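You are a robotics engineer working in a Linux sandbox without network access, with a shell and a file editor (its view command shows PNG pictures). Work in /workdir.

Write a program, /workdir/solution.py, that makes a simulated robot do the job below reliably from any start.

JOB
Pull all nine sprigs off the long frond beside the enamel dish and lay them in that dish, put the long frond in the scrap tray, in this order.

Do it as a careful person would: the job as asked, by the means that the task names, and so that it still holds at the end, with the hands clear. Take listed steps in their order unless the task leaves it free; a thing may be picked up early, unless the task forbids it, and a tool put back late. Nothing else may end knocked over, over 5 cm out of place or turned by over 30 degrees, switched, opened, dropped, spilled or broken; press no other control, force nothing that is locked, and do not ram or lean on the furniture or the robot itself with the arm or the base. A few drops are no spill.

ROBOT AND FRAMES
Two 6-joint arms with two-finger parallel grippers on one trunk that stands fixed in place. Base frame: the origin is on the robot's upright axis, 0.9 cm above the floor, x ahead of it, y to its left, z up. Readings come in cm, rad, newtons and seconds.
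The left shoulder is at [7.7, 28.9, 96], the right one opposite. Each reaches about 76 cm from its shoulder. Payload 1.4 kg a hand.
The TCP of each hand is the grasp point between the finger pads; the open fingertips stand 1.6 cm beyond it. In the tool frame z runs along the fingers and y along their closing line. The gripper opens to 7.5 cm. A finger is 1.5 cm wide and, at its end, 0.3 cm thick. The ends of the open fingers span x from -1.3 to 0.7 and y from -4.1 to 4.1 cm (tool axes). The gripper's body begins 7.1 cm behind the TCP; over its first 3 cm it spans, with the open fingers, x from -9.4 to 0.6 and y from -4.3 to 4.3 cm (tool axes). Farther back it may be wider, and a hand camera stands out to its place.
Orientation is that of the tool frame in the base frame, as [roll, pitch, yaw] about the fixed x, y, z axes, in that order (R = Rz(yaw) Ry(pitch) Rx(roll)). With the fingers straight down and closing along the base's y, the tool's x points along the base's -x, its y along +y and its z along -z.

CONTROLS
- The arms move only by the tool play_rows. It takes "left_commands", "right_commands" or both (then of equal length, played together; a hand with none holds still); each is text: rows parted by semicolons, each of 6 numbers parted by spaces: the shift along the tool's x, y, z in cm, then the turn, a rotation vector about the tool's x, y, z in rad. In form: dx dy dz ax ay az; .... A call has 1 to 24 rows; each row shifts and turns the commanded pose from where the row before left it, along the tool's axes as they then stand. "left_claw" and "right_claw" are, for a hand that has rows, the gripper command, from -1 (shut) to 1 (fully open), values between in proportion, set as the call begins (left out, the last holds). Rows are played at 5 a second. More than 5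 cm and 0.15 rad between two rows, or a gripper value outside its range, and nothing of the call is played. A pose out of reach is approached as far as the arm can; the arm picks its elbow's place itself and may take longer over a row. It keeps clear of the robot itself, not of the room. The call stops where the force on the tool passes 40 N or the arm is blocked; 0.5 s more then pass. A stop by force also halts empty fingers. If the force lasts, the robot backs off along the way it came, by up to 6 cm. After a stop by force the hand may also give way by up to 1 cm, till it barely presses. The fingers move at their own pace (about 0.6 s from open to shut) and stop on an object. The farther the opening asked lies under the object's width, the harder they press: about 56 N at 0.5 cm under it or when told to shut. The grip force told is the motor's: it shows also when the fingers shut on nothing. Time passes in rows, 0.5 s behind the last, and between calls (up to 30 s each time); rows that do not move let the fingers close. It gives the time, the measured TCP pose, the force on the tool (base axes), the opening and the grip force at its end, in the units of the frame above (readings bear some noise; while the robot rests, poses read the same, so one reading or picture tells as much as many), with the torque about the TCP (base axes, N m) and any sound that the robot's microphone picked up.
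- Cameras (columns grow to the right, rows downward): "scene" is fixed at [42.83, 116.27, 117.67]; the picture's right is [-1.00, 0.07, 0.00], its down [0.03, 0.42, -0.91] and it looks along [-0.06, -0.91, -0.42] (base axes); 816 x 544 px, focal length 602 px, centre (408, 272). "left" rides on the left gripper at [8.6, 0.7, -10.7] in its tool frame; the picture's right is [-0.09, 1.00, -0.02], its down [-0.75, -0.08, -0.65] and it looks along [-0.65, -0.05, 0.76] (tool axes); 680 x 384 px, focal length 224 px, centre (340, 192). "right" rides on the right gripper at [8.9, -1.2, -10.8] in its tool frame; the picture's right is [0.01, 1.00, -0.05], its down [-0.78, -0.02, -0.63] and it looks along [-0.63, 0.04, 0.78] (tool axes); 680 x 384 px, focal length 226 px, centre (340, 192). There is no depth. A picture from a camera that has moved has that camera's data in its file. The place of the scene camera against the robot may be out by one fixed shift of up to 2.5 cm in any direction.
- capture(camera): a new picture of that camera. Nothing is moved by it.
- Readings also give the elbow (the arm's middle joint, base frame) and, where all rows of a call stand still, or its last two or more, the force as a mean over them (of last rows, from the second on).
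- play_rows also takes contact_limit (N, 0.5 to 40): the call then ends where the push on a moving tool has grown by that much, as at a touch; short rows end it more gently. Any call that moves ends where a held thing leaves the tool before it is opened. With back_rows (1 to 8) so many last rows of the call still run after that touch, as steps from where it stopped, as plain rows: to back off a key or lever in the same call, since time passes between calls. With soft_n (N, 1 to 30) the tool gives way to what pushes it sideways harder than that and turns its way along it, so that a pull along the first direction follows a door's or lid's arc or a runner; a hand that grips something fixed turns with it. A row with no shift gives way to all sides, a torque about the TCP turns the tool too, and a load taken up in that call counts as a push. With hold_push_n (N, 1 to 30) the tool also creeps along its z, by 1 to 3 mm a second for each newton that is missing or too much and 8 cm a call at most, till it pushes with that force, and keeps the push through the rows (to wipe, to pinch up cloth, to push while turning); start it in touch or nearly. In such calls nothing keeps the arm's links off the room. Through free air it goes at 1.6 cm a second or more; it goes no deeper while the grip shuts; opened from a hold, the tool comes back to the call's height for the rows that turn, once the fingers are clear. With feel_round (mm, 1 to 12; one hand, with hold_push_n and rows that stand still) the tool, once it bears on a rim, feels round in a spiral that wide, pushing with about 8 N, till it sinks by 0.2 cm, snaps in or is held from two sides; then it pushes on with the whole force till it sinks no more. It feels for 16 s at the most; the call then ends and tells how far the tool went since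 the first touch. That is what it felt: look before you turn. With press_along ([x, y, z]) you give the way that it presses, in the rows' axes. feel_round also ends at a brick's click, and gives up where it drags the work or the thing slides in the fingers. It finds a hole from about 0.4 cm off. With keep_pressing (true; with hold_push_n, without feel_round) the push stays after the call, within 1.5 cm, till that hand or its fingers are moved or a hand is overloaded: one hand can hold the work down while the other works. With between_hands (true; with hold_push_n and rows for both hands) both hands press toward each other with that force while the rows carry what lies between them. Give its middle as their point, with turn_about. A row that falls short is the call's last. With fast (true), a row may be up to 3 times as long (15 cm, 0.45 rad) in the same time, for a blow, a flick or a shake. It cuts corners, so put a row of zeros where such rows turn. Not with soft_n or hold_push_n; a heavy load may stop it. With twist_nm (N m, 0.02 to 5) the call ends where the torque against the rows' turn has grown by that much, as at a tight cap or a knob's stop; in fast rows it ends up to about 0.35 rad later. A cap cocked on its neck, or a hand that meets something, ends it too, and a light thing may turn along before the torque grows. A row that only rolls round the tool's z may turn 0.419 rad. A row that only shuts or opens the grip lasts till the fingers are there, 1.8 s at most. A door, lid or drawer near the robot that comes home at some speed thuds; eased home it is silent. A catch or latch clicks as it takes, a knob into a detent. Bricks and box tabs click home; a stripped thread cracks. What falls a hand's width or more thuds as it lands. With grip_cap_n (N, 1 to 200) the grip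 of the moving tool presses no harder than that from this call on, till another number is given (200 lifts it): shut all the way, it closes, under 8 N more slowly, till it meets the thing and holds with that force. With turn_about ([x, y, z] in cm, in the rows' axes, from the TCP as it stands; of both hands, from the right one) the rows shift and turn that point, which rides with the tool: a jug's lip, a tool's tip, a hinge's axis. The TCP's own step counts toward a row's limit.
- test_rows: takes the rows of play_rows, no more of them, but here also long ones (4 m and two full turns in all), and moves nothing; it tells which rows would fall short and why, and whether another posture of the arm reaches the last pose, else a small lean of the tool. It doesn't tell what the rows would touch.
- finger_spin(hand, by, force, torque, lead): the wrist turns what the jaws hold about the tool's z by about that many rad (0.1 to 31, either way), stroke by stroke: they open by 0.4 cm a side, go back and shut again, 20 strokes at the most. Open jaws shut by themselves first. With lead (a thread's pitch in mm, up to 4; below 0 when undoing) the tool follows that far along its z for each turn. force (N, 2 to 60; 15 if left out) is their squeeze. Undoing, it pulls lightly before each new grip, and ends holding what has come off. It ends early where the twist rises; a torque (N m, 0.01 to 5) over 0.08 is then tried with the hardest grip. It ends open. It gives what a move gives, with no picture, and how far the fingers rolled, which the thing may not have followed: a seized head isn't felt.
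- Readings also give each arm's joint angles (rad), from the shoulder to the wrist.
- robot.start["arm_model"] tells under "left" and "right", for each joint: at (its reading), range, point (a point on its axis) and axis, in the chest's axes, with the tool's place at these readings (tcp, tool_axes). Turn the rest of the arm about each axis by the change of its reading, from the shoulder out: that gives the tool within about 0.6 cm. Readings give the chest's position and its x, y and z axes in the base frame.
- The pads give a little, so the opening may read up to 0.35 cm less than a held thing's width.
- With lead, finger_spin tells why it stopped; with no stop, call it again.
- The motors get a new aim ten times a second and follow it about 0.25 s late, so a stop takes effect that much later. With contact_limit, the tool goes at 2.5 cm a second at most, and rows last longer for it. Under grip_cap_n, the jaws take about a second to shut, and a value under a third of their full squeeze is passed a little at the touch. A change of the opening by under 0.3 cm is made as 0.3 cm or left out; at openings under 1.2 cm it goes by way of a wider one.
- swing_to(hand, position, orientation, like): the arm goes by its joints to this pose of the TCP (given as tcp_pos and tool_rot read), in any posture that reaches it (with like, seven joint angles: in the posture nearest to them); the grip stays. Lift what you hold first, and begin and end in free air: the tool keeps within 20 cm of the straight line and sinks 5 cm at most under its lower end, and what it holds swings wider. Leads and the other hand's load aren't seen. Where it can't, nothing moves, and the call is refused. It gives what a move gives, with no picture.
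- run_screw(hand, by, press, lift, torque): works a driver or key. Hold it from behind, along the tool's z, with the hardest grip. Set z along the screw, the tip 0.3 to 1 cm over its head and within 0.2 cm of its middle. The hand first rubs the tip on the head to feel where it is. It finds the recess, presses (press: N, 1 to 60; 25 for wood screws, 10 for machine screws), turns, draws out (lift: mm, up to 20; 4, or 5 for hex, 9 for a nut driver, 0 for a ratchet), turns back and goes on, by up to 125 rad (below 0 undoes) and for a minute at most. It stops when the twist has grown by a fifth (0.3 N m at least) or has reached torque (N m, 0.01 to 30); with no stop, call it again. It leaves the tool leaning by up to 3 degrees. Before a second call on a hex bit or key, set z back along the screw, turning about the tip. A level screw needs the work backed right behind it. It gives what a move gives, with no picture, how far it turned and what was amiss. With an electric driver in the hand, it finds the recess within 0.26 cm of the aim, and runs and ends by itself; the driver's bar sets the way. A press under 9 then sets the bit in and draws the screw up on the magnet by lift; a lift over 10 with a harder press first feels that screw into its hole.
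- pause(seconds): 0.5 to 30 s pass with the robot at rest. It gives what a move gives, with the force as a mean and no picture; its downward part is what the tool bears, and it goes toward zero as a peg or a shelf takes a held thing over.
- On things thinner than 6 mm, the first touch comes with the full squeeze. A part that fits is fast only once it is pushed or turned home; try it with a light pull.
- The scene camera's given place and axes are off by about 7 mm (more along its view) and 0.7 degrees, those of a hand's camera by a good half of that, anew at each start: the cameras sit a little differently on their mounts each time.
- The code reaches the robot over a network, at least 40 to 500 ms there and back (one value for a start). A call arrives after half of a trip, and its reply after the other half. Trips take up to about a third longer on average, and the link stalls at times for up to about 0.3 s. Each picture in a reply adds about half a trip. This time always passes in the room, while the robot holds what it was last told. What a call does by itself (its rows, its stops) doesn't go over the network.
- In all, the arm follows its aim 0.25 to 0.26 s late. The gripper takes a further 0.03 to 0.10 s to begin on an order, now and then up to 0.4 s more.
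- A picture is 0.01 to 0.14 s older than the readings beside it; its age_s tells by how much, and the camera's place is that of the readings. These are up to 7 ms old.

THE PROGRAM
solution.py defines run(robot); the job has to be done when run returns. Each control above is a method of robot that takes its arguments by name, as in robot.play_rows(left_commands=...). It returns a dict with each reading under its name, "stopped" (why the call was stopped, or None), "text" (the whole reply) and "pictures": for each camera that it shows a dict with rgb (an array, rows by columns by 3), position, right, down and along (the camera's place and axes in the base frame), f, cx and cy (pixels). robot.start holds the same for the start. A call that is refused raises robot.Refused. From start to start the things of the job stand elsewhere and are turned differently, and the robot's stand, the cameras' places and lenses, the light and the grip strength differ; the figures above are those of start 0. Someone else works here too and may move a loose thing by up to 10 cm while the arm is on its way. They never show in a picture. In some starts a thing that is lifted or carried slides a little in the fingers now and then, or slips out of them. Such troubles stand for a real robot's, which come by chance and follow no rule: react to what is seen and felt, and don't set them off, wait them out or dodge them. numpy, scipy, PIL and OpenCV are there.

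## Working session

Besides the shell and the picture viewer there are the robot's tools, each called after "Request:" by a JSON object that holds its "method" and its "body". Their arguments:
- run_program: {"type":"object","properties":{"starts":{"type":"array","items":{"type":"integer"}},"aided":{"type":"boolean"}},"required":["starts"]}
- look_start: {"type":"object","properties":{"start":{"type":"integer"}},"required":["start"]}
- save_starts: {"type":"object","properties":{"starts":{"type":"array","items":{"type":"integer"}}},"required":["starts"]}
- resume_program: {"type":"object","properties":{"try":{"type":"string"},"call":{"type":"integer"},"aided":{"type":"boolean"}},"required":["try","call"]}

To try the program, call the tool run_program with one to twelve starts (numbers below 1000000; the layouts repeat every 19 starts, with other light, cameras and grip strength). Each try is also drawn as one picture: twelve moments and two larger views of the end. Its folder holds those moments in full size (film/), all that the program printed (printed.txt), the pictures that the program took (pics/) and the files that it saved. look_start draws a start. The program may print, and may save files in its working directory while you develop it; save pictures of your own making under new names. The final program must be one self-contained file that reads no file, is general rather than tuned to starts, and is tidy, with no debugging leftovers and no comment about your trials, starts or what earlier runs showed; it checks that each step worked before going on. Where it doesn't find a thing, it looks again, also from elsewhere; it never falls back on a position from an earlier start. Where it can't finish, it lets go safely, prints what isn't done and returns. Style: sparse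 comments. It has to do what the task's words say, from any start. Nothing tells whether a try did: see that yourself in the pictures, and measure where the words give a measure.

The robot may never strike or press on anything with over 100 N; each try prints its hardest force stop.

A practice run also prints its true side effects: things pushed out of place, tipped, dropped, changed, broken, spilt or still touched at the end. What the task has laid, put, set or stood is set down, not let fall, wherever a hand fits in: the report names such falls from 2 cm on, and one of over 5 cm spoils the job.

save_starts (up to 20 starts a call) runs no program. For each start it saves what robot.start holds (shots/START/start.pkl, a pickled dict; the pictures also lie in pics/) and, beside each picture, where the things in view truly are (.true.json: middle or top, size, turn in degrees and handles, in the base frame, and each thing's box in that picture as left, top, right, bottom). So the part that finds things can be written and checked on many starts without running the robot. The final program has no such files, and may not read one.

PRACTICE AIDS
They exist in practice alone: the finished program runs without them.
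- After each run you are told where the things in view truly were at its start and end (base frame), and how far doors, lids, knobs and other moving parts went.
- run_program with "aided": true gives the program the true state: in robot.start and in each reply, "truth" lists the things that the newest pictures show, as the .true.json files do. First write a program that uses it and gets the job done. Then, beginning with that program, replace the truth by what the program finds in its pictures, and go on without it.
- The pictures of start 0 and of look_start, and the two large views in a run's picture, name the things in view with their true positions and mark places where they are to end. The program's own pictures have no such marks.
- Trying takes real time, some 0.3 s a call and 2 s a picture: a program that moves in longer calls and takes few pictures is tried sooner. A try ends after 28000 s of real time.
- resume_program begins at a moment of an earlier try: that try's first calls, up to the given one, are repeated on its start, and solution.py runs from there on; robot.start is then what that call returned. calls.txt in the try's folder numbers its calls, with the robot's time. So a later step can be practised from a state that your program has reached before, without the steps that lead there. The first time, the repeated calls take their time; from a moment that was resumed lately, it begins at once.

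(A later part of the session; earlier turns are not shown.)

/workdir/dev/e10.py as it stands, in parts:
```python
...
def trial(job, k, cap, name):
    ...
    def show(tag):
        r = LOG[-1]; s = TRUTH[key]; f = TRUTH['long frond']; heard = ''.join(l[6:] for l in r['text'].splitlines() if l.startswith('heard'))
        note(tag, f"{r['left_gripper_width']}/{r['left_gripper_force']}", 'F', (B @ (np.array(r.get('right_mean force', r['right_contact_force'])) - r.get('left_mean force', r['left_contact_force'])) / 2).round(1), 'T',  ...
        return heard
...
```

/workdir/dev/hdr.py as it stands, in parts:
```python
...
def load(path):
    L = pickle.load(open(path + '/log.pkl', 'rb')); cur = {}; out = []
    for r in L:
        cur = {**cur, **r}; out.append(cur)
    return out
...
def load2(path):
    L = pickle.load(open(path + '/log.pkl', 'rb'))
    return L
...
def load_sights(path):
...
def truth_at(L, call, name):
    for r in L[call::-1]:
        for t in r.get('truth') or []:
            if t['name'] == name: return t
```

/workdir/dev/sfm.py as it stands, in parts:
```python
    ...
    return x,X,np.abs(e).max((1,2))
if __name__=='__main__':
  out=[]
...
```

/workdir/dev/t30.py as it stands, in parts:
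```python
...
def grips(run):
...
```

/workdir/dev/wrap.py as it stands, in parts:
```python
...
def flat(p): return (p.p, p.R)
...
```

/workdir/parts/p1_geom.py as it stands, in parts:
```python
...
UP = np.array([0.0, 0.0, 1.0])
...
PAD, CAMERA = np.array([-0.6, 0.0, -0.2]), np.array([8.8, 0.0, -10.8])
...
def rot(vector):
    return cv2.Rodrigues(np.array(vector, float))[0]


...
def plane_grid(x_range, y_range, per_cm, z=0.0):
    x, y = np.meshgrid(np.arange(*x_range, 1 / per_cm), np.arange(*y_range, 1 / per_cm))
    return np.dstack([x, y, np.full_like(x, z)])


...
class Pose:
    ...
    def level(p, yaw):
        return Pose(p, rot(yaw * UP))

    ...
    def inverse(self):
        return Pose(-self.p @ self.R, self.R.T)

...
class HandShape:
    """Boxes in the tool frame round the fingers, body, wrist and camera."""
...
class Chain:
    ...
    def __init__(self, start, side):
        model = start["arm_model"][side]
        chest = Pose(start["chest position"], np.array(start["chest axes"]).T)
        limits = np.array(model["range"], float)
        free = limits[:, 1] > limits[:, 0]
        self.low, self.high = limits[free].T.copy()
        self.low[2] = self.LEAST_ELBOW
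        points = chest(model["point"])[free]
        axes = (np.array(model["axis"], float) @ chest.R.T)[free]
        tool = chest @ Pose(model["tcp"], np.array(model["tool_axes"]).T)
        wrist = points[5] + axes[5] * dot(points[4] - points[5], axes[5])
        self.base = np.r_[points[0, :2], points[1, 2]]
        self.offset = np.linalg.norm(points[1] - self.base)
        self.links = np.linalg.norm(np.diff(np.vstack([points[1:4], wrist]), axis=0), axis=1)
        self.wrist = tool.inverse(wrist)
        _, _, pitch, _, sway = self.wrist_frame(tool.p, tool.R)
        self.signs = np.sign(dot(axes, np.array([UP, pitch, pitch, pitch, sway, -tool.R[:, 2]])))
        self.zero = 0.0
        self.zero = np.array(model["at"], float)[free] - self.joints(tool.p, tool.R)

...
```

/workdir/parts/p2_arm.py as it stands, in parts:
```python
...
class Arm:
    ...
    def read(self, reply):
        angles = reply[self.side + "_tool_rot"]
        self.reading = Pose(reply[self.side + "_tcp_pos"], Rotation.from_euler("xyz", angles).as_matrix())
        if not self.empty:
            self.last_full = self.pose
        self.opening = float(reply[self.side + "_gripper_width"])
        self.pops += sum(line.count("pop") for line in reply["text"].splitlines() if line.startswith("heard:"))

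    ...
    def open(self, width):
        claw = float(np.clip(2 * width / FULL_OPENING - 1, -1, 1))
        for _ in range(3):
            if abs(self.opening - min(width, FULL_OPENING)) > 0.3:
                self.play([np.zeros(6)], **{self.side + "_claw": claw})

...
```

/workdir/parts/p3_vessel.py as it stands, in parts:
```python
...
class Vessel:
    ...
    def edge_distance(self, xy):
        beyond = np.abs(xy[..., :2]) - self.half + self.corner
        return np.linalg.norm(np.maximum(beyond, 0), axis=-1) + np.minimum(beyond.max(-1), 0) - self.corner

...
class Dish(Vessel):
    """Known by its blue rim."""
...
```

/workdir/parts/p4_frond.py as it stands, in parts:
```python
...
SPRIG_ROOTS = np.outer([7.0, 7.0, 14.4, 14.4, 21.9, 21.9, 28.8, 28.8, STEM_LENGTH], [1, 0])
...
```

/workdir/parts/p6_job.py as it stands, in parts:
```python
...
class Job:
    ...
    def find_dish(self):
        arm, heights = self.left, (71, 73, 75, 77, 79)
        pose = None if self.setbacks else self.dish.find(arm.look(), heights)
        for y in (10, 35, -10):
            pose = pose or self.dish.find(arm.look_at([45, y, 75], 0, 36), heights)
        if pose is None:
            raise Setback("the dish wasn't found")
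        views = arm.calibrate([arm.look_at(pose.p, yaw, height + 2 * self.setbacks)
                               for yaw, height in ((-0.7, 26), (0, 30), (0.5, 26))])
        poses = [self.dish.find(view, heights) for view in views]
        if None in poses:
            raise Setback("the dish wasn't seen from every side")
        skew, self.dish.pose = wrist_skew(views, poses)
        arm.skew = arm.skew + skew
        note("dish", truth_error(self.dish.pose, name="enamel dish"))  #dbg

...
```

```bash
cd /workdir; cat dev/mock.py; cat dev/m.sh; cat dev/build.py
```

```text
# logic-level mock: true perception, kinematic grasping, clearance checks
exec(open('/workdir/dev/t12.py').read())
import traceback,functools
STATE={};VERB=[False]
def truth_error(*a,**k): return ''
def note(*a):
    if VERB[0] or str(a[0]).split()[0] in('SETBACK','FAILED','ATTACHED','STRAY'): print('   ',W.step,*a)
    if a[0]=='==': W.step=a[1];W.steps.append(a[1])
class World:
    class Refused(Exception): pass
    def __init__(s,n,faults):
        s.start=pickle.load(open(f'shots/{n}/start.pkl','rb'));s.start.setdefault('text','')
        l,r,s.site,fr=layout(n);s.arm={'left':l,'right':r};s.pose={k:a.reading for k,a in s.arm.items()};s.w={'left':7.5,'right':7.5}
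        s.frond=fr;s.z=fr.p[2];s.holds={};s.loose={};s.carry={};s.t=0;s.calls=0;s.pics=0;s.step='';s.steps=[];s.seen={};s.faults=faults;s.rng=np.random.default_rng(n)
    att=property(lambda s:[i for i in range(9) if i not in s.loose])
    def flag(s,what,v,lim):
        k=(s.step,what)
        if v<lim-.9 and '-f' in sys.argv: print('FLAG',k,len(s.att),round(v,1),*[(n,s.site.strip.inverse(P.p).round(1),round(np.degrees(hand_yaw(P))),P.R[:,2].round(2)) for n,P in s.pose.items()])
        if v<lim: s.seen[k]=min(s.seen.get(k,9),round(float(v),2))
    def drop(s):
        p=s.site.resting_pose(s.frond);s.frond=p
    def check(s,side):
        P=s.pose[side];H=HandShape(s.w[side]);o='left' if side=='right' else 'right';HO=HandShape(s.w[o])
        s.flag('reach '+side,s.arm[side].chain.slack(P.p,P.R),-.02)
        s.flag('hands',min(H.distance(P,s.pose[o](HO.points)),HO.distance(s.pose[o],P(H.points))),2)
        s.flag('bench '+side,P(H.points)[:,2].min()-s.z,-.5)
        rims=np.vstack([v.pose(v.edge) for v in(s.site.dish,s.site.tray)]);s.flag('rim '+side,min(H.distance(P,rims),np.linalg.norm(rims-P(FINGERTIP),axis=1).min()),.3)
        pts=s.frond(F.outline(s.att)[::8]+.5*UP)
        for name,q in (('bowl '+side,P(H.points)),('bowl frond',pts)):
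            a,b,c=s.site.strip.inverse(q).T;s.flag(name,np.where((a>-25)&(c<14),b+np.interp(c,(4,9),(14,11)),9).min(),-.5)
        for k in s.pose:
            if k not in s.holds: 
                h=HandShape(s.w[k]);h.low,h.high=h.low[2:],h.high[2:];s.flag('frond-'+k,h.distance(s.pose[k],pts),1.2)
        if s.holds and side=='right' and 'left' in s.carry and s.carry['left'][0] in s.loose:
            s.flag('frond-finger',min(np.linalg.norm((pts-s.pose['left']([0,y*2.2,0]))[:,:2],axis=1).min() for y in(-1,1)),2.0)
        for y in(-1,1):
            q=P([.7,y*s.w[side]/2,1.6]);d=s.site.dish.pose.inverse(q)
            if abs(s.site.dish.edge_distance(d)+.3)<.9: s.flag('tip-rim '+side,d[2]-2.9,1.2)
        if s.holds: s.flag('front',-s.site.strip.inverse(s.frond([[15,0,0]]+[F.leaves[i].mean(0) for i in s.att]))[:,1].max(),-11)
        if s.holds: s.flag('frond-rim',np.linalg.norm(pts[:,None]-rims,axis=2).min(),1.2)
    def play_rows(s,grip_cap_n=None,**kw):
        side='left' if 'left_commands' in kw else 'right';text='';stop=None;s.calls+=1;s.t+=.7
        for f in list(s.faults):
            if f(s,side): s.faults.remove(f)
        for row in np.array([r.split() for r in kw[side+'_commands'].split(';')],float):
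            assert np.linalg.norm(row[:3])<=5 and np.linalg.norm(row[3:])<=.15,row
            s.cmd=getattr(s,'cmd',dict(s.pose));P=s.cmd[side]=s.cmd[side]@Pose(row[:3],rot(row[3:]));s.t+=.2
            low=P([[-1.3,0,1.6],[.7,0,1.6]])[:,2].min();floor=s.z+.4*any(v.edge_distance(v.pose.inverse(P.p))<0 for v in(s.site.dish,s.site.tray))
            P=s.pose[side]=P.shifted(max(floor-low,0)*UP)
            if side in s.holds:
                if len(s.holds)>1: s.flag('tug',-np.abs(row).max(),-.01)
                s.frond=P@s.holds[side]
            if side in s.carry:
                i,h=s.carry[side]
                if i not in s.loose and row.any(): text='heard: pop'
                if row.any(): s.loose[i]=P@h
            s.check(side)
        if side+'_claw' in kw:
            w=(kw[side+'_claw']+1)*3.75;P=s.pose[side];tip=s.frond.inverse(P(FINGERTIP))
            if w>0:
                s.w[side]=w
                if s.holds.pop(side,None) and not s.holds: s.flag('fall',s.z-s.frond(STEM_MIDDLE)[2],-2.4);s.drop()
                if side in s.carry: s.let(side)
            elif side not in s.holds and side not in s.carry:
                s.w[side]=0
                d=[np.linalg.norm(s.loose.get(i,s.frond)(F.leaves[i].mean(0))-P(FINGERTIP)) for i in range(9)];i=int(np.argmin(d))
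                if abs(tip[1])<1 and -2.5<tip[2]<1 and 0<tip[0]<33: s.holds[side]=P.inverse@s.frond;s.w[side]=.45
                elif d[i]<2.8: s.carry[side]=(i,P.inverse@s.loose.get(i,s.frond));s.w[side]=3.8
        out={'stopped':stop,'text':text}
        for k,P in s.pose.items(): out.update({k+'_tcp_pos':P.p,k+'_tool_rot':Rotation.from_matrix(P.R).as_euler('xyz'),k+'_gripper_width':s.w[k]})
        return out
    def let(s,side):
        i,_=s.carry.pop(side)
        if i in s.loose: s.loose[i]=Pose.level(lifted(s.loose[i].p[:2],s.z),s.loose[i].yaw)
    def capture(s,camera): s.pics+=1;return {'pictures':{camera:None}}
class MView:
    leaf=None
    def __init__(s,arm): s.tool=arm.pose;s.camera=arm.pose@arm.mount;s.wrist_axes=np.eye(3)
    def unhidden(s,x): return x
    def sample(s,image,grid):
        from scipy.spatial import cKDTree
        if not W.loose: return np.zeros(grid.shape[:2])
        P=np.vstack([p(F.leaves[i]) for i,p in W.loose.items()]);return np.float32(cKDTree(P[:,:2]).query(grid[...,:2],distance_upper_bound=.1)[0]<.1)
Arm.view=lambda s,p:MView(s);Arm.calibrate=lambda s,v:v
true_of=lambda v:(W.site.dish if isinstance(v,Dish) else W.site.tray).pose
Vessel.find=lambda s,*a:true_of(s);Vessel.fit=lambda s,*a:true_of(s);Dish.mark_clutter=lambda *a:None
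def spot_frond(view,near,sprigs,yaw=None): note('spot',near,W.frond(STEM_MIDDLE));return W.frond if np.linalg.norm(W.frond(STEM_MIDDLE)-near)<20 else None
def _init(s,v,r): s.leaves,s.hulls,s.skew,s.pose=F.leaves,F.hulls,np.zeros(3),W.frond
Frond.__init__=_init;Frond.last=[np.zeros(6)]
Frond.track=lambda s,v,pose,*a:(W.frond,1.) if np.linalg.norm(pose(STEM_MIDDLE)-W.frond(STEM_MIDDLE))<3 else (pose,.3)
Frond.leafiness=lambda s,v,p:np.array([.7*(i not in W.loose) for i in range(9)])
def when(step,count,calls,act):
    st={'n':0}
    def f(s,side):
        if s.step==step and s.steps.count(step)==count:
            st['n']+=1
            if st['n']>calls: act(s);return True
    return f
def slip(s):
    for k in s.holds: s.w[k]=0
    s.holds.clear();s.drop()
def slip_sprig(s):
    for k in list(s.carry): s.let(k);s.w[k]=0
def nudge(what,d):
    def act(s):
        if what=='frond': s.frond=s.frond.shifted(lifted(d))
        else: getattr(s.site,what).pose=getattr(s.site,what).pose.shifted(lifted(d))
    return act
def shed(i):
    def act(s): s.loose[i]=Pose.level(lifted(s.frond.p[:2],s.z),s.frond.yaw)
    return act
FAULTS=dict(none=lambda:[],nudge=lambda:[when('pick_up_frond',1,1,nudge('frond',[-5,-4])),when('lay',1,3,nudge('dish',[-4,4])),when('scrap_stem',1,3,nudge('tray',[2,9]))],
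  slip=lambda:[when('pluck',1,1,slip),when('pluck',9,7,slip),when('lay',3,1,slip_sprig),when('scrap_stem',1,3,slip)],
  shed=lambda:[when('pluck',1,0,shed(1)),when('pluck',1,1,shed(8)),when('take_stem_over',1,0,slip)])
args=sys.argv[1:];VERB[0]='-v' in args
for n in [int(a) for a in args[1:] if a[0]!='-']:
    W=World(n,FAULTS[args[0]]());t0=time.time()
    try: run(W)
    except Exception: traceback.print_exc()
    D=W.site.dish;T=W.site.tray
    print(n,'in dish',sum(D.edge_distance(D.pose.inverse(p(F.leaves[i]))).max()<0 for i,p in W.loose.items()),'stem',T.edge_distance(T.pose.inverse(W.frond([[0,0,0],[33,0,0]]))).max().round(1),'regrips',W.steps.count('take_butt_back'),f"{W.t:.0f}s {W.calls} calls {W.pics} pics cpu {time.time()-t0:.0f}",*[f"{a}/{b}:{v}" for (a,b),v in W.seen.items()],flush=True)
cd /workdir
(python3 dev/mock.py $1 0 1 2 3 4 5 6 7 8 9 > /tmp/m1 2>&1 &  python3 dev/mock.py $1 10 11 12 13 14 15 16 17 18 > /tmp/m2 2>&1; wait); cat /tmp/m1 /tmp/m2 | sed 's/pluck.frond-left:1.1[0-9]*//; s/learn_frond.bowl right:[-0-9.]*//'
import sys, glob, re
mode = sys.argv[1] if len(sys.argv) > 1 else 'dev'
src = "".join(open(f).read().rstrip('\n') + "\n\n\n" for f in sorted(glob.glob('/workdir/parts/p*.py'))).rstrip('\n') + "\n"
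if mode == 'final':
    src = "".join(l for l in src.splitlines(True) if not l.rstrip().endswith('#dbg'))
else:
    for f in sys.argv[2:]: src += "\n" + open(f).read()
    src += open('/workdir/dev/wrap.py').read()
compile(src, 'solution.py', 'exec')
open('/workdir/solution.py', 'w').write(src)
print(len(src.splitlines()), 'lines')
```

```bash
cd /workdir; cat dev/env.py; cat dev/t30.py; cat dev/t21.py; cat dev/n.sh; ls runs | tail -30
```

```text
import glob
for f in sorted(glob.glob('/workdir/parts/p*.py')): exec(compile(open(f).read(), f, 'exec'))
exec(open('/workdir/dev/hdr.py').read())
exec(open('/workdir/dev/env.py').read())
import re
def grips(run):
    L,F,S,views=load_sights(run); N=open(run+'/notes.txt').read().splitlines();out=[]
    M=[(int(m[1]),int(m[2]),np.array(m[3].split(),float),float(m[4]),np.array(m[5].split(),float),float(m[6])) for l in N if (m:=re.match(r'\[(\d+) .*MEET left \[(\d)\].*tips \[(.*?)\] (\S+) \[(.*?)\] w (\S+)',l))]
    T=lambda r:Pose(r['left_tcp_pos'],Rotation.from_euler('xyz',r['left_tool_rot']).as_matrix())
    for i,r in enumerate(L):
        c=r.get('call',('',{}))[1]
        if c.get('grip_cap_n',99)<6 and 'left_claw' in c and 'grip_cap_n' not in L[i-1]['call'][1]:
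            m=[m for m in M if m[0]<i][-1]; W=[]
            for q in L[i:]:
                if q['call'][1].get('left_claw',-1)>-1: break
                if 'left_gripper_width' in q:
                    w=q['left_gripper_width']; P='pop' in q['text']
                    if not W or abs(w-last)>.12 or P: W.append(f"{w:.2f}/{q['left_gripper_force']:.0f}"+'P'*P); last=w
            j=max(k for k in range(i) if 'left_tcp_pos' in L[k]);key=things(L[0],'leafy sprig')[m[1]]['size']
            sp=lambda r:min(things(r,'leafy sprig'),key=lambda s:np.linalg.norm(np.array(s['size'])-key))
            if i-1 not in S or not things(L[j],'leafy sprig'): continue
            s=S[i-1];rel=Pose(*s['out']).inverse@Pose(*s['views'][0][2])
            out.append(dict(run=run.split('start')[1],call=i,sprig=m[1],yaw=m[3],lean=m[4],w=m[5],W=W,lost=last<1.5,rel=(rel.p,rel.R),leaves=F.leaves[m[1]],fit=s['likeness'],w0=r['left_gripper_width'],f0=L[i+1].get('left_gripper_force'),w1=L[i+1].get('left_gripper_width'),
               ds=(np.array(sp(r)['centre'])-sp(L[j])['centre'])@T(r).R,dh=(T(r).p-T(L[j]).p)@T(r).R,dyaw=sp(r)['yaw']-sp(L[j])['yaw'],rely=sp(r)['yaw']-things(r,'long frond')[0]['yaw'],tilt=(sp(L[j])['tilt'],sp(r)['tilt'])))
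    return out
if sys.argv[0].endswith('t30.py'):
    G=[g for run in sys.argv[1:] for g in grips(run)];pickle.dump(G,open('v/grips.pkl','wb'))
    for g in sorted(G,key=lambda g:(g['sprig'],(g['yaw']+90)%180)): print(g['sprig'],g['run'],g['call'],round(g['yaw']),g['lean'][0],'ds',*g['ds'][:2].round(1),'dh',*g['dh'][:2].round(1),'dyaw',g['dyaw'],g['rely'],g['w'],*g['W'][:3],'LOST'*g['lost'])
exec(open('/workdir/dev/env.py').read())
import re
R=[]
for run in sys.argv[1:]:
    L=load2(run); N=open(run+'/notes.txt').read().splitlines()
    M=[(int(m[1]),int(m[2]),np.array(m[3].split(),float),float(m[4]),np.array(m[5].split(),float),float(m[6])) for l in N if (m:=re.match(r'\[(\d+) .*MEET left \[(\d)\].*tips \[(.*?)\] (\S+) \[(.*?)\] w (\S+)',l))]
    for i,r in enumerate(L):
        c=r.get('call',('',{}))[1]
        if c.get('grip_cap_n',99)<6 and 'left_claw' in c and 'grip_cap_n' not in L[i-1]['call'][1]:
            m=[m for m in M if m[0]<i][-1]; W=[]
            for q in L[i:]:
                if q['call'][1].get('left_claw',-1)>-1: break
                if 'left_gripper_width' in q:
                    w=q['left_gripper_width']; P='pop' in q['text']
                    if not W or abs(w-last)>.12 or P: W.append(f"{w:.2f}/{q['left_gripper_force']:.0f}"+'P'*P); last=w
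            R.append((m[1],(m[3]+90)%180-90,run[-3:].strip('t'),i,m[2][:2],m[3],m[4],m[5],' '.join(W[:5]),'LOST'*(last<.5)))
for r in sorted(R,key=lambda r:r[:2]): print(r[0],*r[2:])
f=true_frond(L[0])
for s in things(L[0],'leafy sprig'): print(f.inverse(s['centre']),s['size'])
#!/bin/bash
# compact notes: key events only
for r in "$@"; do echo "## $r"; grep -e SETBACK -e FAILED -e ATTACHED -e FORCE -e STRAY -e SHORT -e 'not seen' -e Trace -e snap $r/notes.txt | cut -c1-150 | head -${N:-14}; grep -e 'width.*pull' $r/notes.txt | sed -E 's/.*width ([0-9.]+) ([0-9.]+) pull \[.* ([0-9.-]+) *\]/\1>\2@\3/' | tr '\n' ' '; echo; done
014_start57
015_start64
015_start68
015_start70
015_start76
016_start64
017_start64
018_start64
019_start64
020_start64
021_start64
022_start64
023_start77
023_start80
023_start81
023_start82
023_start84
023_start88
024_start84
025_start84
026_start84
027_start84
028_start84
029_start82
030_start101
030_start109
030_start110
030_start112
030_start113
030_start99
```

```bash
cd /workdir; for r in runs/015_* runs/023_* runs/029_* runs/030_*; do echo "## $r"; grep -e 'MEET left' -e 'width.*pull' $r/notes.txt | awk '/MEET/{match($0,/left \[[0-9]?\]/); s=substr($0,RSTART+6,1)} /pull/{sub(/.*width/,""); printf "s%s%s; ", s, $0}' | sed 's/pull //g; s/  */ /g'; echo; done; cat dev/t17.py; cat dev/t24.py
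```

```text
## runs/015_start64

## runs/015_start68

## runs/015_start70

## runs/015_start76

## runs/023_start77
s8 3.95 3.95 [0. 0. 3.]; s7 4.2 4.2 [0. 0. 1.9]; s6 3.22 3.22 [0. 0. 1.9]; s5 0.0 0.0 [0. 0. 0.]; s4 4.09 4.09 [0. 0. 1.9]; s3 3.67 3.67 [0. 0. 1.9]; s2 4.27 4.27 [0. 0. 1.9]; 
## runs/023_start80
s8 3.74 3.74 [-0.8 3.41 0.03]; s7 4.38 4.38 [0. 0. 3.]; s6 2.98 2.98 [1. 3.35 0.03]; s5 2.96 2.98 [0. 0. 1.9]; s4 3.9 3.9 [0. 0. 1.9]; 
## runs/023_start81
s8 4.22 4.22 [0. 0. 3.]; s7 4.56 4.56 [0. 0. 1.9]; s6 3.66 3.69 [0. 0. 1.9]; s5 4.33 4.33 [0. 0. 1.9]; s4 4.17 4.17 [0. 0. 1.9]; s3 4.49 4.06 [0. 0. 1.9]; s2 4.47 4.45 [0. 0. 1.9]; s0 4.98 4.96 [0. 0. 1.9]; 
## runs/023_start82
s8 4.22 4.22 [0. 0. 3.]; s7 4.56 4.54 [0. 0. 1.9]; s6 2.91 2.93 [ 1.71 3.05 -0.01]; s5 4.54 4.22 [0. 0. 1.9]; s4 3.71 3.71 [0. 0. 1.9]; 
## runs/023_start84
s8 3.77 3.77 [-0.13 3.5 0.01]; s7 4.29 4.29 [-2.27 2.66 0.07]; s6 4.08 4.06 [ 2.14 2.77 -0.12]; s5 4.34 3.8 [-3.07 1.67 -0.01]; s4 3.67 3.69 [2.34 2.6 0.03]; s3 4.29 4.26 [0. 0. 1.9]; s2 4.47 4.47 [0. 0. 1.9]; s1 4.81 4.42 [0. 0. 1.9]; s0 3.9 3.9 [0. 0. 1.9]; 
## runs/023_start88
s8 3.96 3.96 [0. 0. 1.9]; s7 4.39 4.39 [0. 0. 1.9]; s6 3.08 3.08 [0. 0. 1.9]; s5 4.71 4.71 [0. 0. 1.9]; s4 4.39 4.39 [0. 0. 1.9]; 
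## runs/029_start82

## runs/030_start101
s8 4.22 4.22 [0. 0. 2.]; s7 4.54 4.54 [0. 0. 2.]; s6 3.59 3.59 [0. 0. 2.]; s5 4.14 4.14 [0. 0. 2.]; s4 4.18 4.18 [0. 0. 2.]; s2 4.77 4.77 [0. 0. 2.]; 
## runs/030_start109
s8 3.97 3.97 [-0.13 3.5 -0.09]; s7 4.58 4.58 [0. 0. 2.]; s6 3.89 3.89 [0. 0. 2.]; s5 4.23 4.23 [0. 0. 2.]; s4 3.94 3.94 [0. 0. 2.]; s3 4.29 4.29 [0. 0. 2.]; s2 4.49 4.09 [0. 0. 2.]; s1 5.08 4.61 [0. 0. 2.]; 
## runs/030_start110
s8 3.94 3.94 [-0.63 3.44 0.03]; s7 4.46 4.28 [ 0. -0. 2.]; s5 4.09 4.09 [0. 0. 2.]; s4 3.94 3.94 [0. 0. 2.]; s2 3.74 3.74 [0. 0. 0.]; 
## runs/030_start112
s8 4.01 4.01 [-0.41 3.47 -0.1 ]; s7 4.36 4.36 [-2.15 2.76 -0. ]; s6 3.19 2.72 [ 2. 2.87 -0.05]; s5 4.03 4.03 [-2.81 2.08 -0.03]; s5 3.76 3.76 [-3.2 2.4 -0.04]; s5 3.65 3.64 [0. 0. 0.]; s4 3.91 3.89 [ 0. -0. 2.]; s2 3.92 3.92 [0. 0. 2.]; s1 4.03 4.03 [ 0. -0. 2.]; 
## runs/030_start113
s8 3.97 3.97 [-0.84 3.4 0.11]; s7 4.4 4.4 [-2.65 2.28 -0.03]; s6 2.94 2.94 [0. 0. 4.2]; s5 3.78 3.78 [0. 0. 2.]; s4 4.21 4.21 [1.27 3.26 0.11]; s3 4.1 4.1 [ 0. -0. 2.]; s2 4.64 4.64 [0. 0. 2.]; s1 4.32 4.32 [0. 0. 2.]; s0 3.89 3.89 [0. 0. 2.]; 
## runs/030_start99
s8 4.05 4.05 [-0.77 3.41 -0.07]; s7 0.0 0.0 [0. 0. 0.]; s6 4.11 4.08 [ 1.69 3.06 -0.06]; s5 3.57 3.3 [-2.79 2.11 -0.05]; s4 3.72 3.72 [2.12 2.79 0.02]; s4 3.18 3.18 [ 2.44 3.17 -0.03]; 
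exec(open('/workdir/dev/env.py').read())
L=load2(sys.argv[1])
for c in map(int,sys.argv[2:]):
    base=None
    for i in range(c-2,c+12):
        r=L[i]
        if 'left_tcp_pos' not in r: continue
        p=np.array(r['left_tcp_pos']);q=np.array(r['right_tcp_pos']);T=Pose(p,Rotation.from_euler('xyz',r['left_tool_rot']).as_matrix())
        f=things(r,'long frond')[0]; S=things(r,'leafy sprig')
        if base is None:
            s=min(S,key=lambda s:np.linalg.norm(s['centre']-p)); key=s['size']; base=(p,q,np.array(f['centre']),np.array(s['centre'])); print(sys.argv[1][-2:],'sprig',s['size'],'hand yaw',round(np.degrees(hand_yaw(T))))
        s=min(S,key=lambda s:np.linalg.norm(np.array(s['size'])-key))
        print(i,'LR'['right_commands' in r['call'][1]],'L',(p-base[0]).round(1),'stem',f['centre']-base[2],f['tilt'],'spr dz',round(s['centre'][2]-base[3][2],1),'in tool',T.inverse(s['centre']).round(1),round(s['yaw']-np.degrees(hand_yaw(T))),s['tilt'],r['left_gripper_width'],r['left_gripper_force'],''.join(l[6:] for l in r['text'].splitlines() if l.startswith('heard')))
        if r['left_gripper_width']<2 or r['call'][1].get('left_claw',-1)>-1: break
exec(open('/workdir/dev/env.py').read())
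run,a,b=sys.argv[1],int(sys.argv[2]),int(sys.argv[3]);L=load2(run);name=sys.argv[4] if len(sys.argv)>4 else 'long frond'
for i in range(len(L))[a:b or None]:
    r=L[i]
    if 'left_tcp_pos' not in r: print(i,'capture');continue
    k=r['call'][1];t=truth_at(L,i,name)
    print(i,r['t'],'LR'['right_commands' in k],'L',r['left_tcp_pos'],r['left_gripper_width'],'R',r['right_tcp_pos'],r['right_gripper_width'],t.get('centre') or t.get('top'),t['yaw'],t.get('tilt'),(r['stopped'] or '')[:60])
```

```bash
cd /workdir; cat > dev/t33.py <<'E'
exec(open('/workdir/dev/env.py').read())
import re,collections
C=collections.Counter()
for run in sorted(glob.glob('runs/02[3-9]*')+glob.glob('runs/03*')):
    try: L=load2(run)
    except Exception as e: continue
    for i,r in enumerate(L):
        if 'left_tcp_pos' not in r or i==0: continue
        for l in r['text'].splitlines():
            if re.match(r'(t:|left_|right_|chest|truth)',l): continue
            C[re.sub(r'-?\d+\.?\d*','N',l)[:330]]+=1
for k,v in C.most_common(30): print(v,k)
L=load2('runs/030_start101')
print(L[0]['arm_model']['left']['range'])
for i in range(298,330):
    r=L[i]
    if 'left_tcp_pos' in r: print(i,r['left_tcp_pos'],r['left_joint angles'],r['left_contact_force'],r['left_torque'],r['left_elbow'],r['stopped'])
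E
python3 dev/t33.py
```

```text
2763 left joints allow a turn about the tool's z of: [N, N]
1198 right joints allow a turn about the tool's z of: [N, N]
89 heard: pop
42 stops so far: N, the hardest at N N
38 stops so far: N
22 stopped in row N (left hand): the held thing left the tool; the commanded pose is now the measured one
11 left hand out of reach, approached as far as the arm can: row N (row N: the arm would meet the robot's body; short by N cm and N rad)
3 left hand out of reach, approached as far as the arm can: row N (row N: joint N at its end (N is at the shoulder); short by N cm and N rad)
3 the right forearm leant on something, up to N N
2 heard: pop, thud
2 heard: pop, pop
2 heard: thud
2 stopped in row N (right hand): the arm was blocked; the commanded pose is now the measured one
1 stopped in row N (left hand): the force on the tool passed its limit at N N (the readings are from after the stop); the commanded pose is now the measured one
1 left hand out of reach, approached as far as the arm can: row N (row N: the arm would meet the other arm; short by N cm and N rad)
1 stopped in row N (right hand): the arm was blocked (forearm on something outside); the commanded pose is now the measured one
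[[-2.58309, 3.01942], [-1.53589, 2.05949], [0.0, 0.0], [0.03491, 3.05433], [-1.53589, 1.53589], [0.03491, 3.10669], [-2.05949, 2.05949]]
299 [28.37, 4.22, 82.73] [0.864, 0.267, 0.0, 2.161, 0.567, 1.333, -1.791] [1.3, -1.1, -0.3] [0.02, -0.01, 0.01] [11.79, 23.19, 121.5] None
300 [28.52, 4.01, 83.07] [0.864, 0.267, 0.0, 2.143, 0.583, 1.333, -1.791] [0.9, 0.4, -0.3] [-0.02, 0.0, 0.0] [11.79, 23.19, 121.5] None
301 [28.6, 4.07, 80.01] [0.862, 0.337, 0.0, 2.204, 0.44, 1.333, -1.789] [-2.2, 1.3, 5.9] [0.15, 0.11, 0.03] [13.0, 21.89, 120.91] None
302 [28.48, 3.94, 80.0] [0.867, 0.337, 0.0, 2.204, 0.436, 1.333, -1.784] [-0.5, 1.3, 6.6] [0.25, 0.14, 0.01] [12.89, 21.78, 120.9] None
303 [28.49, 3.97, 79.9] [0.866, 0.339, 0.0, 2.206, 0.435, 1.335, -1.782] [-1.5, 2.3, 10.7] [0.42, 0.28, 0.01] [12.99, 21.82, 120.89] None
304 [28.58, 4.02, 79.9] [0.864, 0.339, 0.0, 2.206, 0.433, 1.333, -1.782] [-1.3, 0.9, 12.9] [0.48, 0.3, 0.01] [12.99, 21.82, 120.89] None
306 [28.46, 3.93, 79.91] [0.873, 0.332, 0.0, 2.22, 0.414, 1.34, -1.77] [-1.5, 2.2, 17.3] [0.56, 0.46, 0.03] [12.79, 21.89, 121.0] None
307 [28.43, 3.91, 79.96] [0.876, 0.326, 0.0, 2.225, 0.405, 1.347, -1.766] [-1.2, 1.5, 17.1] [0.59, 0.39, 0.01] [12.69, 22.01, 120.99] None
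308 [28.45, 3.91, 80.0] [0.876, 0.323, 0.0, 2.231, 0.398, 1.347, -1.761] [-0.7, 1.8, 15.9] [0.61, 0.41, 0.03] [12.59, 21.98, 120.99] None
310 [28.38, 3.88, 80.04] [0.883, 0.314, 0.0, 2.244, 0.38, 1.358, -1.754] [0.0, 1.9, 16.4] [0.63, 0.39, -0.03] [12.49, 22.1, 121.09] None
311 [28.34, 3.83, 80.05] [0.89, 0.312, 0.0, 2.246, 0.375, 1.368, -1.749] [-0.5, 1.8, 15.8] [0.63, 0.35, -0.03] [12.41, 22.11, 121.11] None
312 [28.3, 3.79, 80.09] [0.895, 0.311, 0.0, 2.25, 0.372, 1.375, -1.745] [0.3, 2.3, 16.2] [0.62, 0.34, -0.03] [12.29, 22.1, 121.1] None
314 [28.3, 3.78, 80.08] [0.895, 0.311, 0.0, 2.25, 0.37, 1.377, -1.744] [-0.6, 2.5, 16.1] [0.63, 0.39, -0.01] [12.29, 22.1, 121.1] None
315 [28.37, 3.83, 79.97] [0.878, 0.321, 0.0, 2.239, 0.384, 1.346, -1.761] [-1.2, 4.2, 25.4] [0.95, 0.55, -0.05] [12.57, 22.12, 121.11] None
316 [28.37, 3.83, 79.97] [0.878, 0.321, 0.0, 2.239, 0.384, 1.346, -1.761] [-0.8, 3.8, 23.7] [0.92, 0.53, 0.01] [12.57, 22.12, 121.11] None
318 [28.36, 3.81, 79.97] [0.88, 0.321, 0.0, 2.239, 0.384, 1.346, -1.761] [-1.4, 3.5, 22.7] [0.85, 0.49, -0.04] [12.57, 22.12, 121.11] None
319 [28.36, 3.81, 79.97] [0.88, 0.321, 0.0, 2.239, 0.384, 1.346, -1.761] [-1.0, 3.6, 24.1] [0.85, 0.48, -0.02] [12.57, 22.12, 121.11] None
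320 [28.38, 3.8, 79.93] [0.876, 0.326, 0.0, 2.232, 0.393, 1.34, -1.765] [0.3, 4.2, 21.8] [0.84, 0.5, -0.04] [12.69, 22.0, 121.02] None
322 [27.12, 4.14, 85.13] [0.869, 0.197, 0.0, 2.133, 0.674, 1.283, -1.791] [-0.2, -0.1, -0.6] [-0.01, 0.01, 0.01] [10.6, 24.5, 121.89] None
323 [27.1, 4.12, 85.12] [0.869, 0.197, 0.0, 2.135, 0.672, 1.283, -1.791] [0.7, 0.2, 0.5] [0.01, 0.01, -0.02] [10.6, 24.5, 121.89] None
324 [27.1, 4.12, 85.12] [0.869, 0.197, 0.0, 2.135, 0.672, 1.283, -1.791] [-0.1, -0.1, -0.6] [0.01, -0.02, 0.01] [10.6, 24.5, 121.89] None
325 [29.96, 1.9, 93.21] [0.777, 0.553, 0.0, 1.316, 1.314, 1.55, 0.733] [0.4, -0.2, -0.3] [-0.01, 0.01, -0.05] [17.31, 18.91, 118.5] None
327 [35.64, 8.85, 82.07] [0.508, 0.244, 0.0, 2.342, -0.04, 1.417, 0.349] [0.3, 0.7, -0.6] [0.02, 0.04, -0.01] [13.28, 25.9, 121.61] None
328 [35.61, 8.84, 82.07] [0.51, 0.244, 0.0, 2.342, -0.038, 1.417, 0.349] [1.1, 0.2, 0.9] [-0.03, 0.01, 0.02] [13.28, 25.9, 121.61] None
329 [31.35, 19.77, 78.68] [0.438, 0.248, 0.0, 2.393, 0.251, 1.737, 0.29] [-4.8, 20.5, 3.4] [-0.02, -0.09, 0.44] [13.7, 26.4, 121.6] None
```

```bash
cd /workdir; cat > dev/t34.py <<'E'
exec(open('/workdir/dev/env.py').read())
L=load2('runs/030_start101')
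for i in (299,301,304,315):
    r=L[i];T=Pose(r['left_tcp_pos'],Rotation.from_euler('xyz',r['left_tool_rot']).as_matrix())
    d=truth_at(L,i,'enamel dish');f=truth_at(L,i,'long frond');print(d,f)
    D=Pose.level(np.array(d.get('centre') or d['top']),np.radians(d['yaw']))
    w=r['left_gripper_width']
    for y in(-1,1): q=T([.7,y*w/2,1.6]);print(w,q,D.inverse(q),Dish().edge_distance(D.inverse(q)))
E
python3 dev/t34.py; grep -E '^\[(28[0-9]|29[0-9]|30[0-9]) ' runs/030_start101/notes.txt | cut -c1-220; cat dev/hdr.py
```

```text
{'name': 'enamel dish', 'centre': [35.3, 18.7, 75.6], 'size': [29.0, 20.0, 3.0], 'yaw': 100.0, 'tilt': 0, 'foot_top_z': [74.1, 77.1]} {'name': 'long frond', 'centre': [26.3, 13.9, 78.2], 'size': [33.0, 0.6, 0.6], 'yaw': 126.0, 'tilt': 2, 'foot_top_z': [77.5, 78.9]}
7.43 [27.14  7.31 80.33] [-9.8  10.02  4.73] 0.16679064848448455
7.43 [30.56  0.88 81.78] [-16.72   7.76   6.18] 2.3839166300240655
{'name': 'enamel dish', 'centre': [35.3, 18.7, 75.6], 'size': [29.0, 20.0, 3.0], 'yaw': 100.0, 'tilt': 0, 'foot_top_z': [74.1, 77.1]} {'name': 'long frond', 'centre': [26.3, 13.9, 78.2], 'size': [33.0, 0.6, 0.6], 'yaw': 126.0, 'tilt': 2, 'foot_top_z': [77.5, 78.9]}
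7.43 [27.38  7.14 77.57] [-10.01   9.81   1.97] -0.040831585466380105
7.43 [30.81  0.73 79.11] [-16.92   7.54   3.51] 2.568565234078551
{'name': 'enamel dish', 'centre': [35.3, 18.7, 75.6], 'size': [29.0, 20.0, 3.0], 'yaw': 100.0, 'tilt': 0, 'foot_top_z': [74.1, 77.1]} {'name': 'long frond', 'centre': [26.3, 13.9, 78.2], 'size': [33.0, 0.6, 0.6], 'yaw': 126.0, 'tilt': 2, 'foot_top_z': [77.5, 78.9]}
7.43 [27.34  7.08 77.46] [-10.06   9.85   1.86] 0.0037050553845485723
7.43 [30.81  0.69 79.  ] [-16.96   7.55   3.4 ] 2.606497488853495
{'name': 'enamel dish', 'centre': [35.3, 18.7, 75.6], 'size': [29.0, 20.0, 3.0], 'yaw': 100.0, 'tilt': 0, 'foot_top_z': [74.1, 77.1]} {'name': 'long frond', 'centre': [26.3, 13.9, 78.2], 'size': [33.0, 0.6, 0.6], 'yaw': 126.0, 'tilt': 2, 'foot_top_z': [77.5, 78.9]}
7.43 [27.18  6.84 77.45] [-10.27  10.06   1.85] 0.2093665788075274
7.43 [30.64  0.5  79.19] [-17.11   7.75   3.59] 2.77137474624574
[283 480s]     sight 0.96 x [-0.1  -0.06  0.04] [-0.  -0.6 -0.1] ERR [-0.35 -0.26 -0.28] yaw 0.3 truetilt 2 tilt [2.5 1.1]
[283 480s]    line_up 0.0 [ 0.13  0.05 -0.04] [ 0.5 -0.4  0.5]
[285 486s]    width 0.49
[289 492s] == pluck
[292 498s]     sight 0.88 x [-1.36 -0.28  0.8 ] [-0.5 -0.8  0.9] ERR [-0.24 -1.83  0.76] yaw 0.7 truetilt 1 tilt [ 1.  -0.5]
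[292 498s] plan 1 10.95
[292 498s] MEET left [1] cost 2.29 at [-12.     7.5    3.73] 126.86 tips [ 8.31  3.22 -0.87] 81.42 [-0.24  0.15] w 5.07 7.47
[298 514s]     sight 0.9 x [-0.12  1.32  0.03] [ 0.1  1.5 -1.2] ERR [-0.2  -1.76  0.82] yaw -0.2 truetilt 2 tilt [-1.   0.1]
[298 514s]    line_up 3.6 [ 1.04 -0.11 -0.56] [ 1.   0.4 -1. ]
[304 523s]      SHORT left [ 0.1  -0.04  1.61] 0.27
[305 523s]     sight 0.93 x [ 0.1   0.26 -0.19] [-0.2  0.7 -0.1] ERR [-0.45 -1.82  0.47] yaw -0.3 truetilt 2 tilt [-1.7 -0.1]
[305 523s]    line_up 0.0 [ 0.18  0.19 -0.65] [ 0.5  0.1 -0.1]
[306 525s]      SHORT left [ 0.31 -0.06  1.94] 0.28
[307 526s]      SHORT left [ 0.51 -0.1   1.99] 0.29
[308 528s]      SHORT left [ 0.68 -0.14  2.03] 0.29
[309 528s]     sight 0.93 x [-0.08  0.21  0.02] [ 0.1  0.2 -0. ] ERR [-0.56 -2.    0.44] yaw -0.4 truetilt 2 tilt [-2.   0.1]
[309 528s]    line_up 0.0 [ 0.2   0.18 -0.75] [-0.4  1.1 -0.4]
import pickle, time, warnings, glob, json, sys
np.set_printoptions(linewidth=200, suppress=True, precision=2)
def note(*a): print(*[np.round(x, 2) if isinstance(x, (float, np.floating)) else x for x in a])
def load(path):
    L = pickle.load(open(path + '/log.pkl', 'rb')); cur = {}; out = []
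    for r in L:
        cur = {**cur, **r}; out.append(cur)
    return out
def things(r, name): return [x for x in r['truth'] if x['name'] == name]
def true_frond(r):
    f = things(r, 'long frond')[0]; a = np.radians(f['yaw'])
    return Pose.level(np.array(f['centre']) - 16.5*heading(a) - .3*UP, a)
class Fake:
    def __init__(s, start): s.start = start
def view_of(arm, r):
    arm.read({**r, 'text': ''}); return arm.view(r['pictures'][arm.side])
def u8(x, lo, hi):
    return cv2.cvtColor(np.uint8(np.clip((np.nan_to_num(np.float32(x), nan=lo) - lo) / (hi - lo), 0, 1) * 255), cv2.COLOR_GRAY2BGR)
def sheet(ims, cols, path='v/a.png', scale=1):
    h = max(i.shape[0] for i in ims); w = max(i.shape[1] for i in ims)
    ims = [np.pad(i, ((0, h - i.shape[0]), (0, w - i.shape[1]), (0, 0))) for i in ims]
    while len(ims) % cols: ims.append(ims[0] * 0)
    o = np.vstack([np.hstack(ims[i:i + cols]) for i in range(0, len(ims), cols)])
    cv2.imwrite(path, cv2.resize(o, None, fx=scale, fy=scale, interpolation=cv2.INTER_AREA if scale < 1 else cv2.INTER_CUBIC))
def load2(path):
    L = pickle.load(open(path + '/log.pkl', 'rb'))
    return L
def with_pics(path, i, r):
    r = dict(r); r['pictures'] = {c: {**p, 'rgb': cv2.imdecode(p['rgb'], 1)} for c, p in (r.get('pictures') or {}).items()}
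    return r
class Done(BaseException): pass
class Replay:
    class Refused(Exception): pass
    def __init__(s, path, upto=10**9):
        s.path = path; s.L = load2(path); s.i = 0; s.start = with_pics(path, 0, s.L[0]); s.upto = min(upto, len(s.L) - 1)
    def __getattr__(s, name):
        def call(**kw):
            if s.i >= s.upto: raise Done()
            s.i += 1
            assert s.L[s.i]['call'][0] == name, ('replay diverged', s.i)
            return with_pics(s.path, s.i, s.L[s.i])
        return call
def load_sights(path):
    L = load2(path); model, S = pickle.load(open(path + '/sights.pkl', 'rb'))
    F = Frond.__new__(Frond); F.leaves, F.hulls, F.debug = model
    def views(s):
        out = []
        for i, cam, tool, opening, clutter in s['views']:
            pic = list(with_pics(path, i, L[i])['pictures'].values())[0]
            v = View(pic, Pose(*cam), Pose(*tool), opening, np.eye(3)); v.clutter = np.unpackbits(clutter).reshape(v.leaf.shape) > 0; out.append(v)
        return out
    return L, F, {s['call']: s for s in S}, views
def overlay(v, F, pose, sprigs, color=(0, 0, 255), k=2):
    im = cv2.resize(v.rgb[..., ::-1], None, fx=k, fy=k, interpolation=cv2.INTER_CUBIC)
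    m = np.zeros(im.shape[:2], np.uint8); P = pose(F.cloud(sprigs)[0]); px = np.round((v.pixels(P) + .5) * k - .5).astype(int)
    ok = (px >= 0).all(1) & (px < m.shape[::-1]).all(1); m[px[ok, 1], px[ok, 0]] = 1
    m = cv2.morphologyEx(m, cv2.MORPH_CLOSE, np.ones((2 * k + 1,) * 2))
    im[cv2.dilate(m, disc(1)) > m] = color
    return im
_stores = {}
def job_at(run, call):
    import io
    store = _stores.get(run) or _stores.setdefault(run, pickle.load(open(f'{run}/snaps.pkl', 'rb')))
    class U(pickle.Unpickler):
        def persistent_load(s, name): return None if name == 'robot' else store[name] if name[0] == '#' else globals()[name]
    job = Job.__new__(Job); job.__dict__ = U(io.BytesIO(store[max(k for k in store if isinstance(k, int) and k <= call)])).load()
    return job
def view_at(job, L, call):
    j = max(i for i in range(call + 1) if 'left_tcp_pos' in L[i])
    job.left.read(L[j]); job.right.read(L[j])
    (side, pic), = with_pics('', call, L[call])['pictures'].items()
    return getattr(job, side).view(pic)
def truth_at(L, call, name):
    for r in L[call::-1]:
        for t in r.get('truth') or []:
            if t['name'] == name: return t
```

```bash
cd /workdir; cat > dev/t33.py <<'E'
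exec(open('/workdir/dev/env.py').read())
for run in sys.argv[1:]:
    L=load2(run);out=[]
    for side in('left','right'):
        F=np.array([(i,np.linalg.norm(r[side+'_contact_force'])) for i,r in enumerate(L) if 'left_tcp_pos' in r])
        out.append(f"{side} {np.percentile(F[:,1],[50,90,97]).round(1)} "+' '.join(f"{int(i)}:{f:.0f}" for i,f in F[F[:,1]>7][:12]))
    print(run[5:],*out)
E
python3 dev/t33.py runs/023* runs/030*; python3 - <<'E'
exec(open('/workdir/dev/env.py').read())
L=load2('/workdir/runs/030_start101')
for i in range(305,323):
    if 'left_tcp_pos' in L[i]: print(i,L[i]['call'][1].get('left_commands','')[:60],[l[60:] for l in L[i]['text'].splitlines() if 'reach' in l])
E
```

```text
023_start77 left [1.1 2.5 3.4]  right [1.  1.9 2.9] 
023_start80 left [1.1 2.7 3.4]  right [1.  2.4 3.1] 
023_start81 left [1.2 3.  3.7]  right [1.  1.9 2.9] 
023_start82 left [1.  1.7 2.4]  right [0.9 1.8 3. ] 
023_start84 left [1.1 2.4 3.5] 462:8 right [1.1 2.6 3.7] 
023_start88 left [1.2 3.3 4.1] 215:7 right [1.  2.5 4. ] 
030_start101 left [ 1.2  3.2 20.7] 303:11 304:13 306:18 307:17 308:16 310:17 311:16 312:16 314:16 315:26 316:24 318:23 right [1.1 2.5 5.7] 329:23 330:25 331:24 334:8 355:26 356:27 357:26
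030_start109 left [1.2 2.6 3.5]  right [1.  2.1 3.1] 
030_start110 left [1.1 2.1 3. ] 301:11 302:18 303:16 right [1.2 2.4 3.5] 
030_start112 left [1.1 2.4 3.3] 226:14 227:15 right [1.  2.  3.4] 
030_start113 left [1.3 3.1 3.9]  right [1. 2. 3.] 
030_start99 left [1.3 2.9 3.5]  right [1.  2.6 3.5] 
306 -0.25694 -0.15842 0.35715 -0.01166 0.00434 0.00527 []
307 -0.18670 -0.12505 0.00948 -0.00024 -0.00019 -0.00004 []
308 -0.12132 -0.10269 0.00133 -0.00015 -0.00012 -0.00002 []
310 -0.34615 -0.03528 0.04639 -0.00460 -0.00226 0.00131 []
311 -0.27502 -0.03401 0.04837 -0.00042 -0.00034 -0.00007 []
312 -0.17471 -0.04679 0.02495 -0.00026 -0.00021 -0.00004 []
314 -0.29604 -0.02084 0.01545 -0.00375 -0.00609 -0.00066 ["w 1 (row 1: the arm would meet the robot's body; short by 0.4 cm and 0.0 rad)"]
315 -0.17196 -0.22111 0.76227 0.01504 -0.05399 0.00220 []
316 -0.18884 -0.13933 0.55095 -0.00045 -0.00035 -0.00007 ["w 1 (row 1: the arm would meet the robot's body; short by 0.6 cm and 0.0 rad)"]
318 -0.20978 -0.21462 0.72970 0.00984 -0.02601 0.00284 ["w 1 (row 1: the arm would meet the robot's body; short by 0.6 cm and 0.017 rad)"]
319 -0.20139 -0.23432 0.73446 0.00982 -0.02602 0.00284 ["w 1 (row 1: the arm would meet the robot's body; short by 0.8 cm and 0.035 rad)"]
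320 -0.16111 -0.18745 0.58757 0.00992 -0.02594 0.00286 ["w 1 (row 1: the arm would meet the robot's body; short by 0.6 cm and 0.017 rad)"]
322 -0.26052 0.32494 -1.35364 0.00030 0.00017 0.00032; -0.26018  []
```

```bash
cd /workdir; python3 - <<'E'
exec(open('/workdir/dev/env.py').read())
H=HandShape(3)
P=np.array([[-9.5,4.6,-9],[-9.5,-4.6,-9],[-10,5.6,-16],[-10,-5.6,-16],[-10,5.6,-28],[-10,-5.6,-28],CAMERA])
for run in sorted(glob.glob('runs/023*')+glob.glob('runs/03*')):
    L=load2(run);R=[]
    for i,r in enumerate(L):
        if 'left_tcp_pos' not in r: continue
        for side in ('left','right'):
            T=Pose(r[side+'_tcp_pos'],Rotation.from_euler('xyz',r[side+'_tool_rot']).as_matrix());q=T(P)
            R.append((q[:6,0].min(),i,side,q[:6,0].argmin(),q[q[:6,0].argmin()],q[:,0].round(),"robot's body" in r['text']))
    print(run,*min(R,key=lambda r:r[0]))
    for r in [r for r in R if r[-1] and r[2]=='left'][:2]: print('   ',*r)
E
```

```text
runs/023_start77 25.705676074779785 38 right 5 [ 25.71 -69.31 100.01] [38. 29. 38. 27. 36. 26. 38.] False
runs/023_start80 30.300166328640927 4 right 1 [ 30.3  -56.15 108.97] [30. 30. 31. 31. 31. 31. 12.] False
runs/023_start81 26.074099304841624 36 right 5 [ 26.07 -60.59 102.18] [39. 31. 39. 29. 36. 26. 42.] False
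runs/023_start82 21.760751145086317 418 left 5 [ 21.76   9.86 116.84] [35. 33. 31. 29. 24. 22. 19.] False
    28.222658877970925 160 left 5 [ 28.22  15.45 107.3 ] [37. 34. 35. 32. 31. 28. 18.] True
    28.222658877970925 161 left 5 [ 28.22  15.45 107.3 ] [37. 34. 35. 32. 31. 28. 18.] True
runs/023_start84 32.727370187817776 360 left 4 [ 32.73  17.75 111.33] [43. 44. 39. 41. 33. 34. 28.] False
runs/023_start88 32.11623839638775 0 right 1 [ 32.12 -54.97 105.86] [32. 32. 33. 33. 33. 33. 14.] False
runs/030_start101 17.205508715631503 314 left 3 [17.21  8.61 95.6 ] [22. 18. 22. 17. 23. 17. 36.] True
    17.205508715631503 314 left 3 [17.21  8.61 95.6 ] [22. 18. 22. 17. 23. 17. 36.] True
    17.712860516122355 316 left 3 [17.71  8.9  95.72] [23. 18. 23. 18. 24. 18. 37.] True
runs/030_start109 25.999513716285758 314 left 4 [ 26.     8.35 118.27] [36. 39. 33. 35. 26. 29. 22.] False
runs/030_start110 22.223434321012103 192 left 5 [ 22.22  13.45 117.66] [37. 33. 34. 29. 28. 22. 22.] False
runs/030_start112 15.72979905005105 434 left 4 [ 15.73  -4.33 119.03] [26. 29. 22. 26. 16. 19. 13.] False
runs/030_start113 25.673706140748973 269 left 4 [ 25.67  -8.6  119.15] [35. 39. 32. 36. 26. 30. 22.] False
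runs/030_start99 30.284922412129617 0 right 1 [ 30.28 -56.36 105.11] [30. 30. 31. 31. 31. 31. 12.] False
```

```bash
cd /workdir; mkdir -p old/v4 && cp parts/* old/v4/ ; cat > dev/t35.py <<'E'
exec(open('/workdir/dev/env.py').read())
from scipy.spatial import ConvexHull
def pinch(points,yaw,side_lean=0):
    eq=ConvexHull(points).equations
    section=plane_grid((-4,4),(-2,2),6)[...,[0,2,1]].reshape(-1,3)
    frame=Pose(points.mean(0),rot(yaw*UP)@rot([side_lean,0,0]))
    across=eq[:,:3]@frame.R[:,1]+1e-9
    reach=-(frame(section)@eq[:,:3].T+eq[:,3])/across
    chord=reach[:,across>0].min(1)-reach[:,across<0].max(1)
    own=frame.inverse(points)[:,1]
    return np.ptp(own),chord.max(),frame(section[chord>chord.max()-.15].mean(0)+[0,(own.max()+own.min())/2,0])
if __name__=='__main__':
    import matplotlib; matplotlib.use('Agg'); import matplotlib.pyplot as plt
    fig,ax=plt.subplots(3,3,figsize=(15,10));Y=np.arange(-180,1,5)
    G=pickle.load(open('v/grips.pkl','rb'))
    for run in sys.argv[1:]:
        L,F,S,_=load_sights(run)
        for i in range(9):
            P=np.vstack([F.leaves[i],[*SPRIG_ROOTS[i],.3]]);R=[pinch(P,np.radians(y)) for y in Y]
            ax.flat[i].plot(Y,[8*(w-c)+.5*w for w,c,s in R],lw=.8);ax.flat[i].plot(Y,[s[2] for w,c,s in R],'k',lw=.3);ax.flat[i].set_ylim(0,8);ax.flat[i].set_title(i)
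    for g in G: ax.flat[g['sprig']].plot(g['yaw']%180-180,7+np.random.rand(),'rx' if g['lost'] else 'go')
    plt.tight_layout();plt.savefig('v/a.png',dpi=75)
E
python3 dev/t35.py runs/030* runs/023_start8[014]
```

```text
Traceback (most recent call last):
  File "/workdir/dev/t35.py", line 13, in <module>
    import matplotlib; matplotlib.use('Agg'); import matplotlib.pyplot as plt
    ^^^^^^^^^^^^^^^^^
ModuleNotFoundError: No module named 'matplotlib'
```

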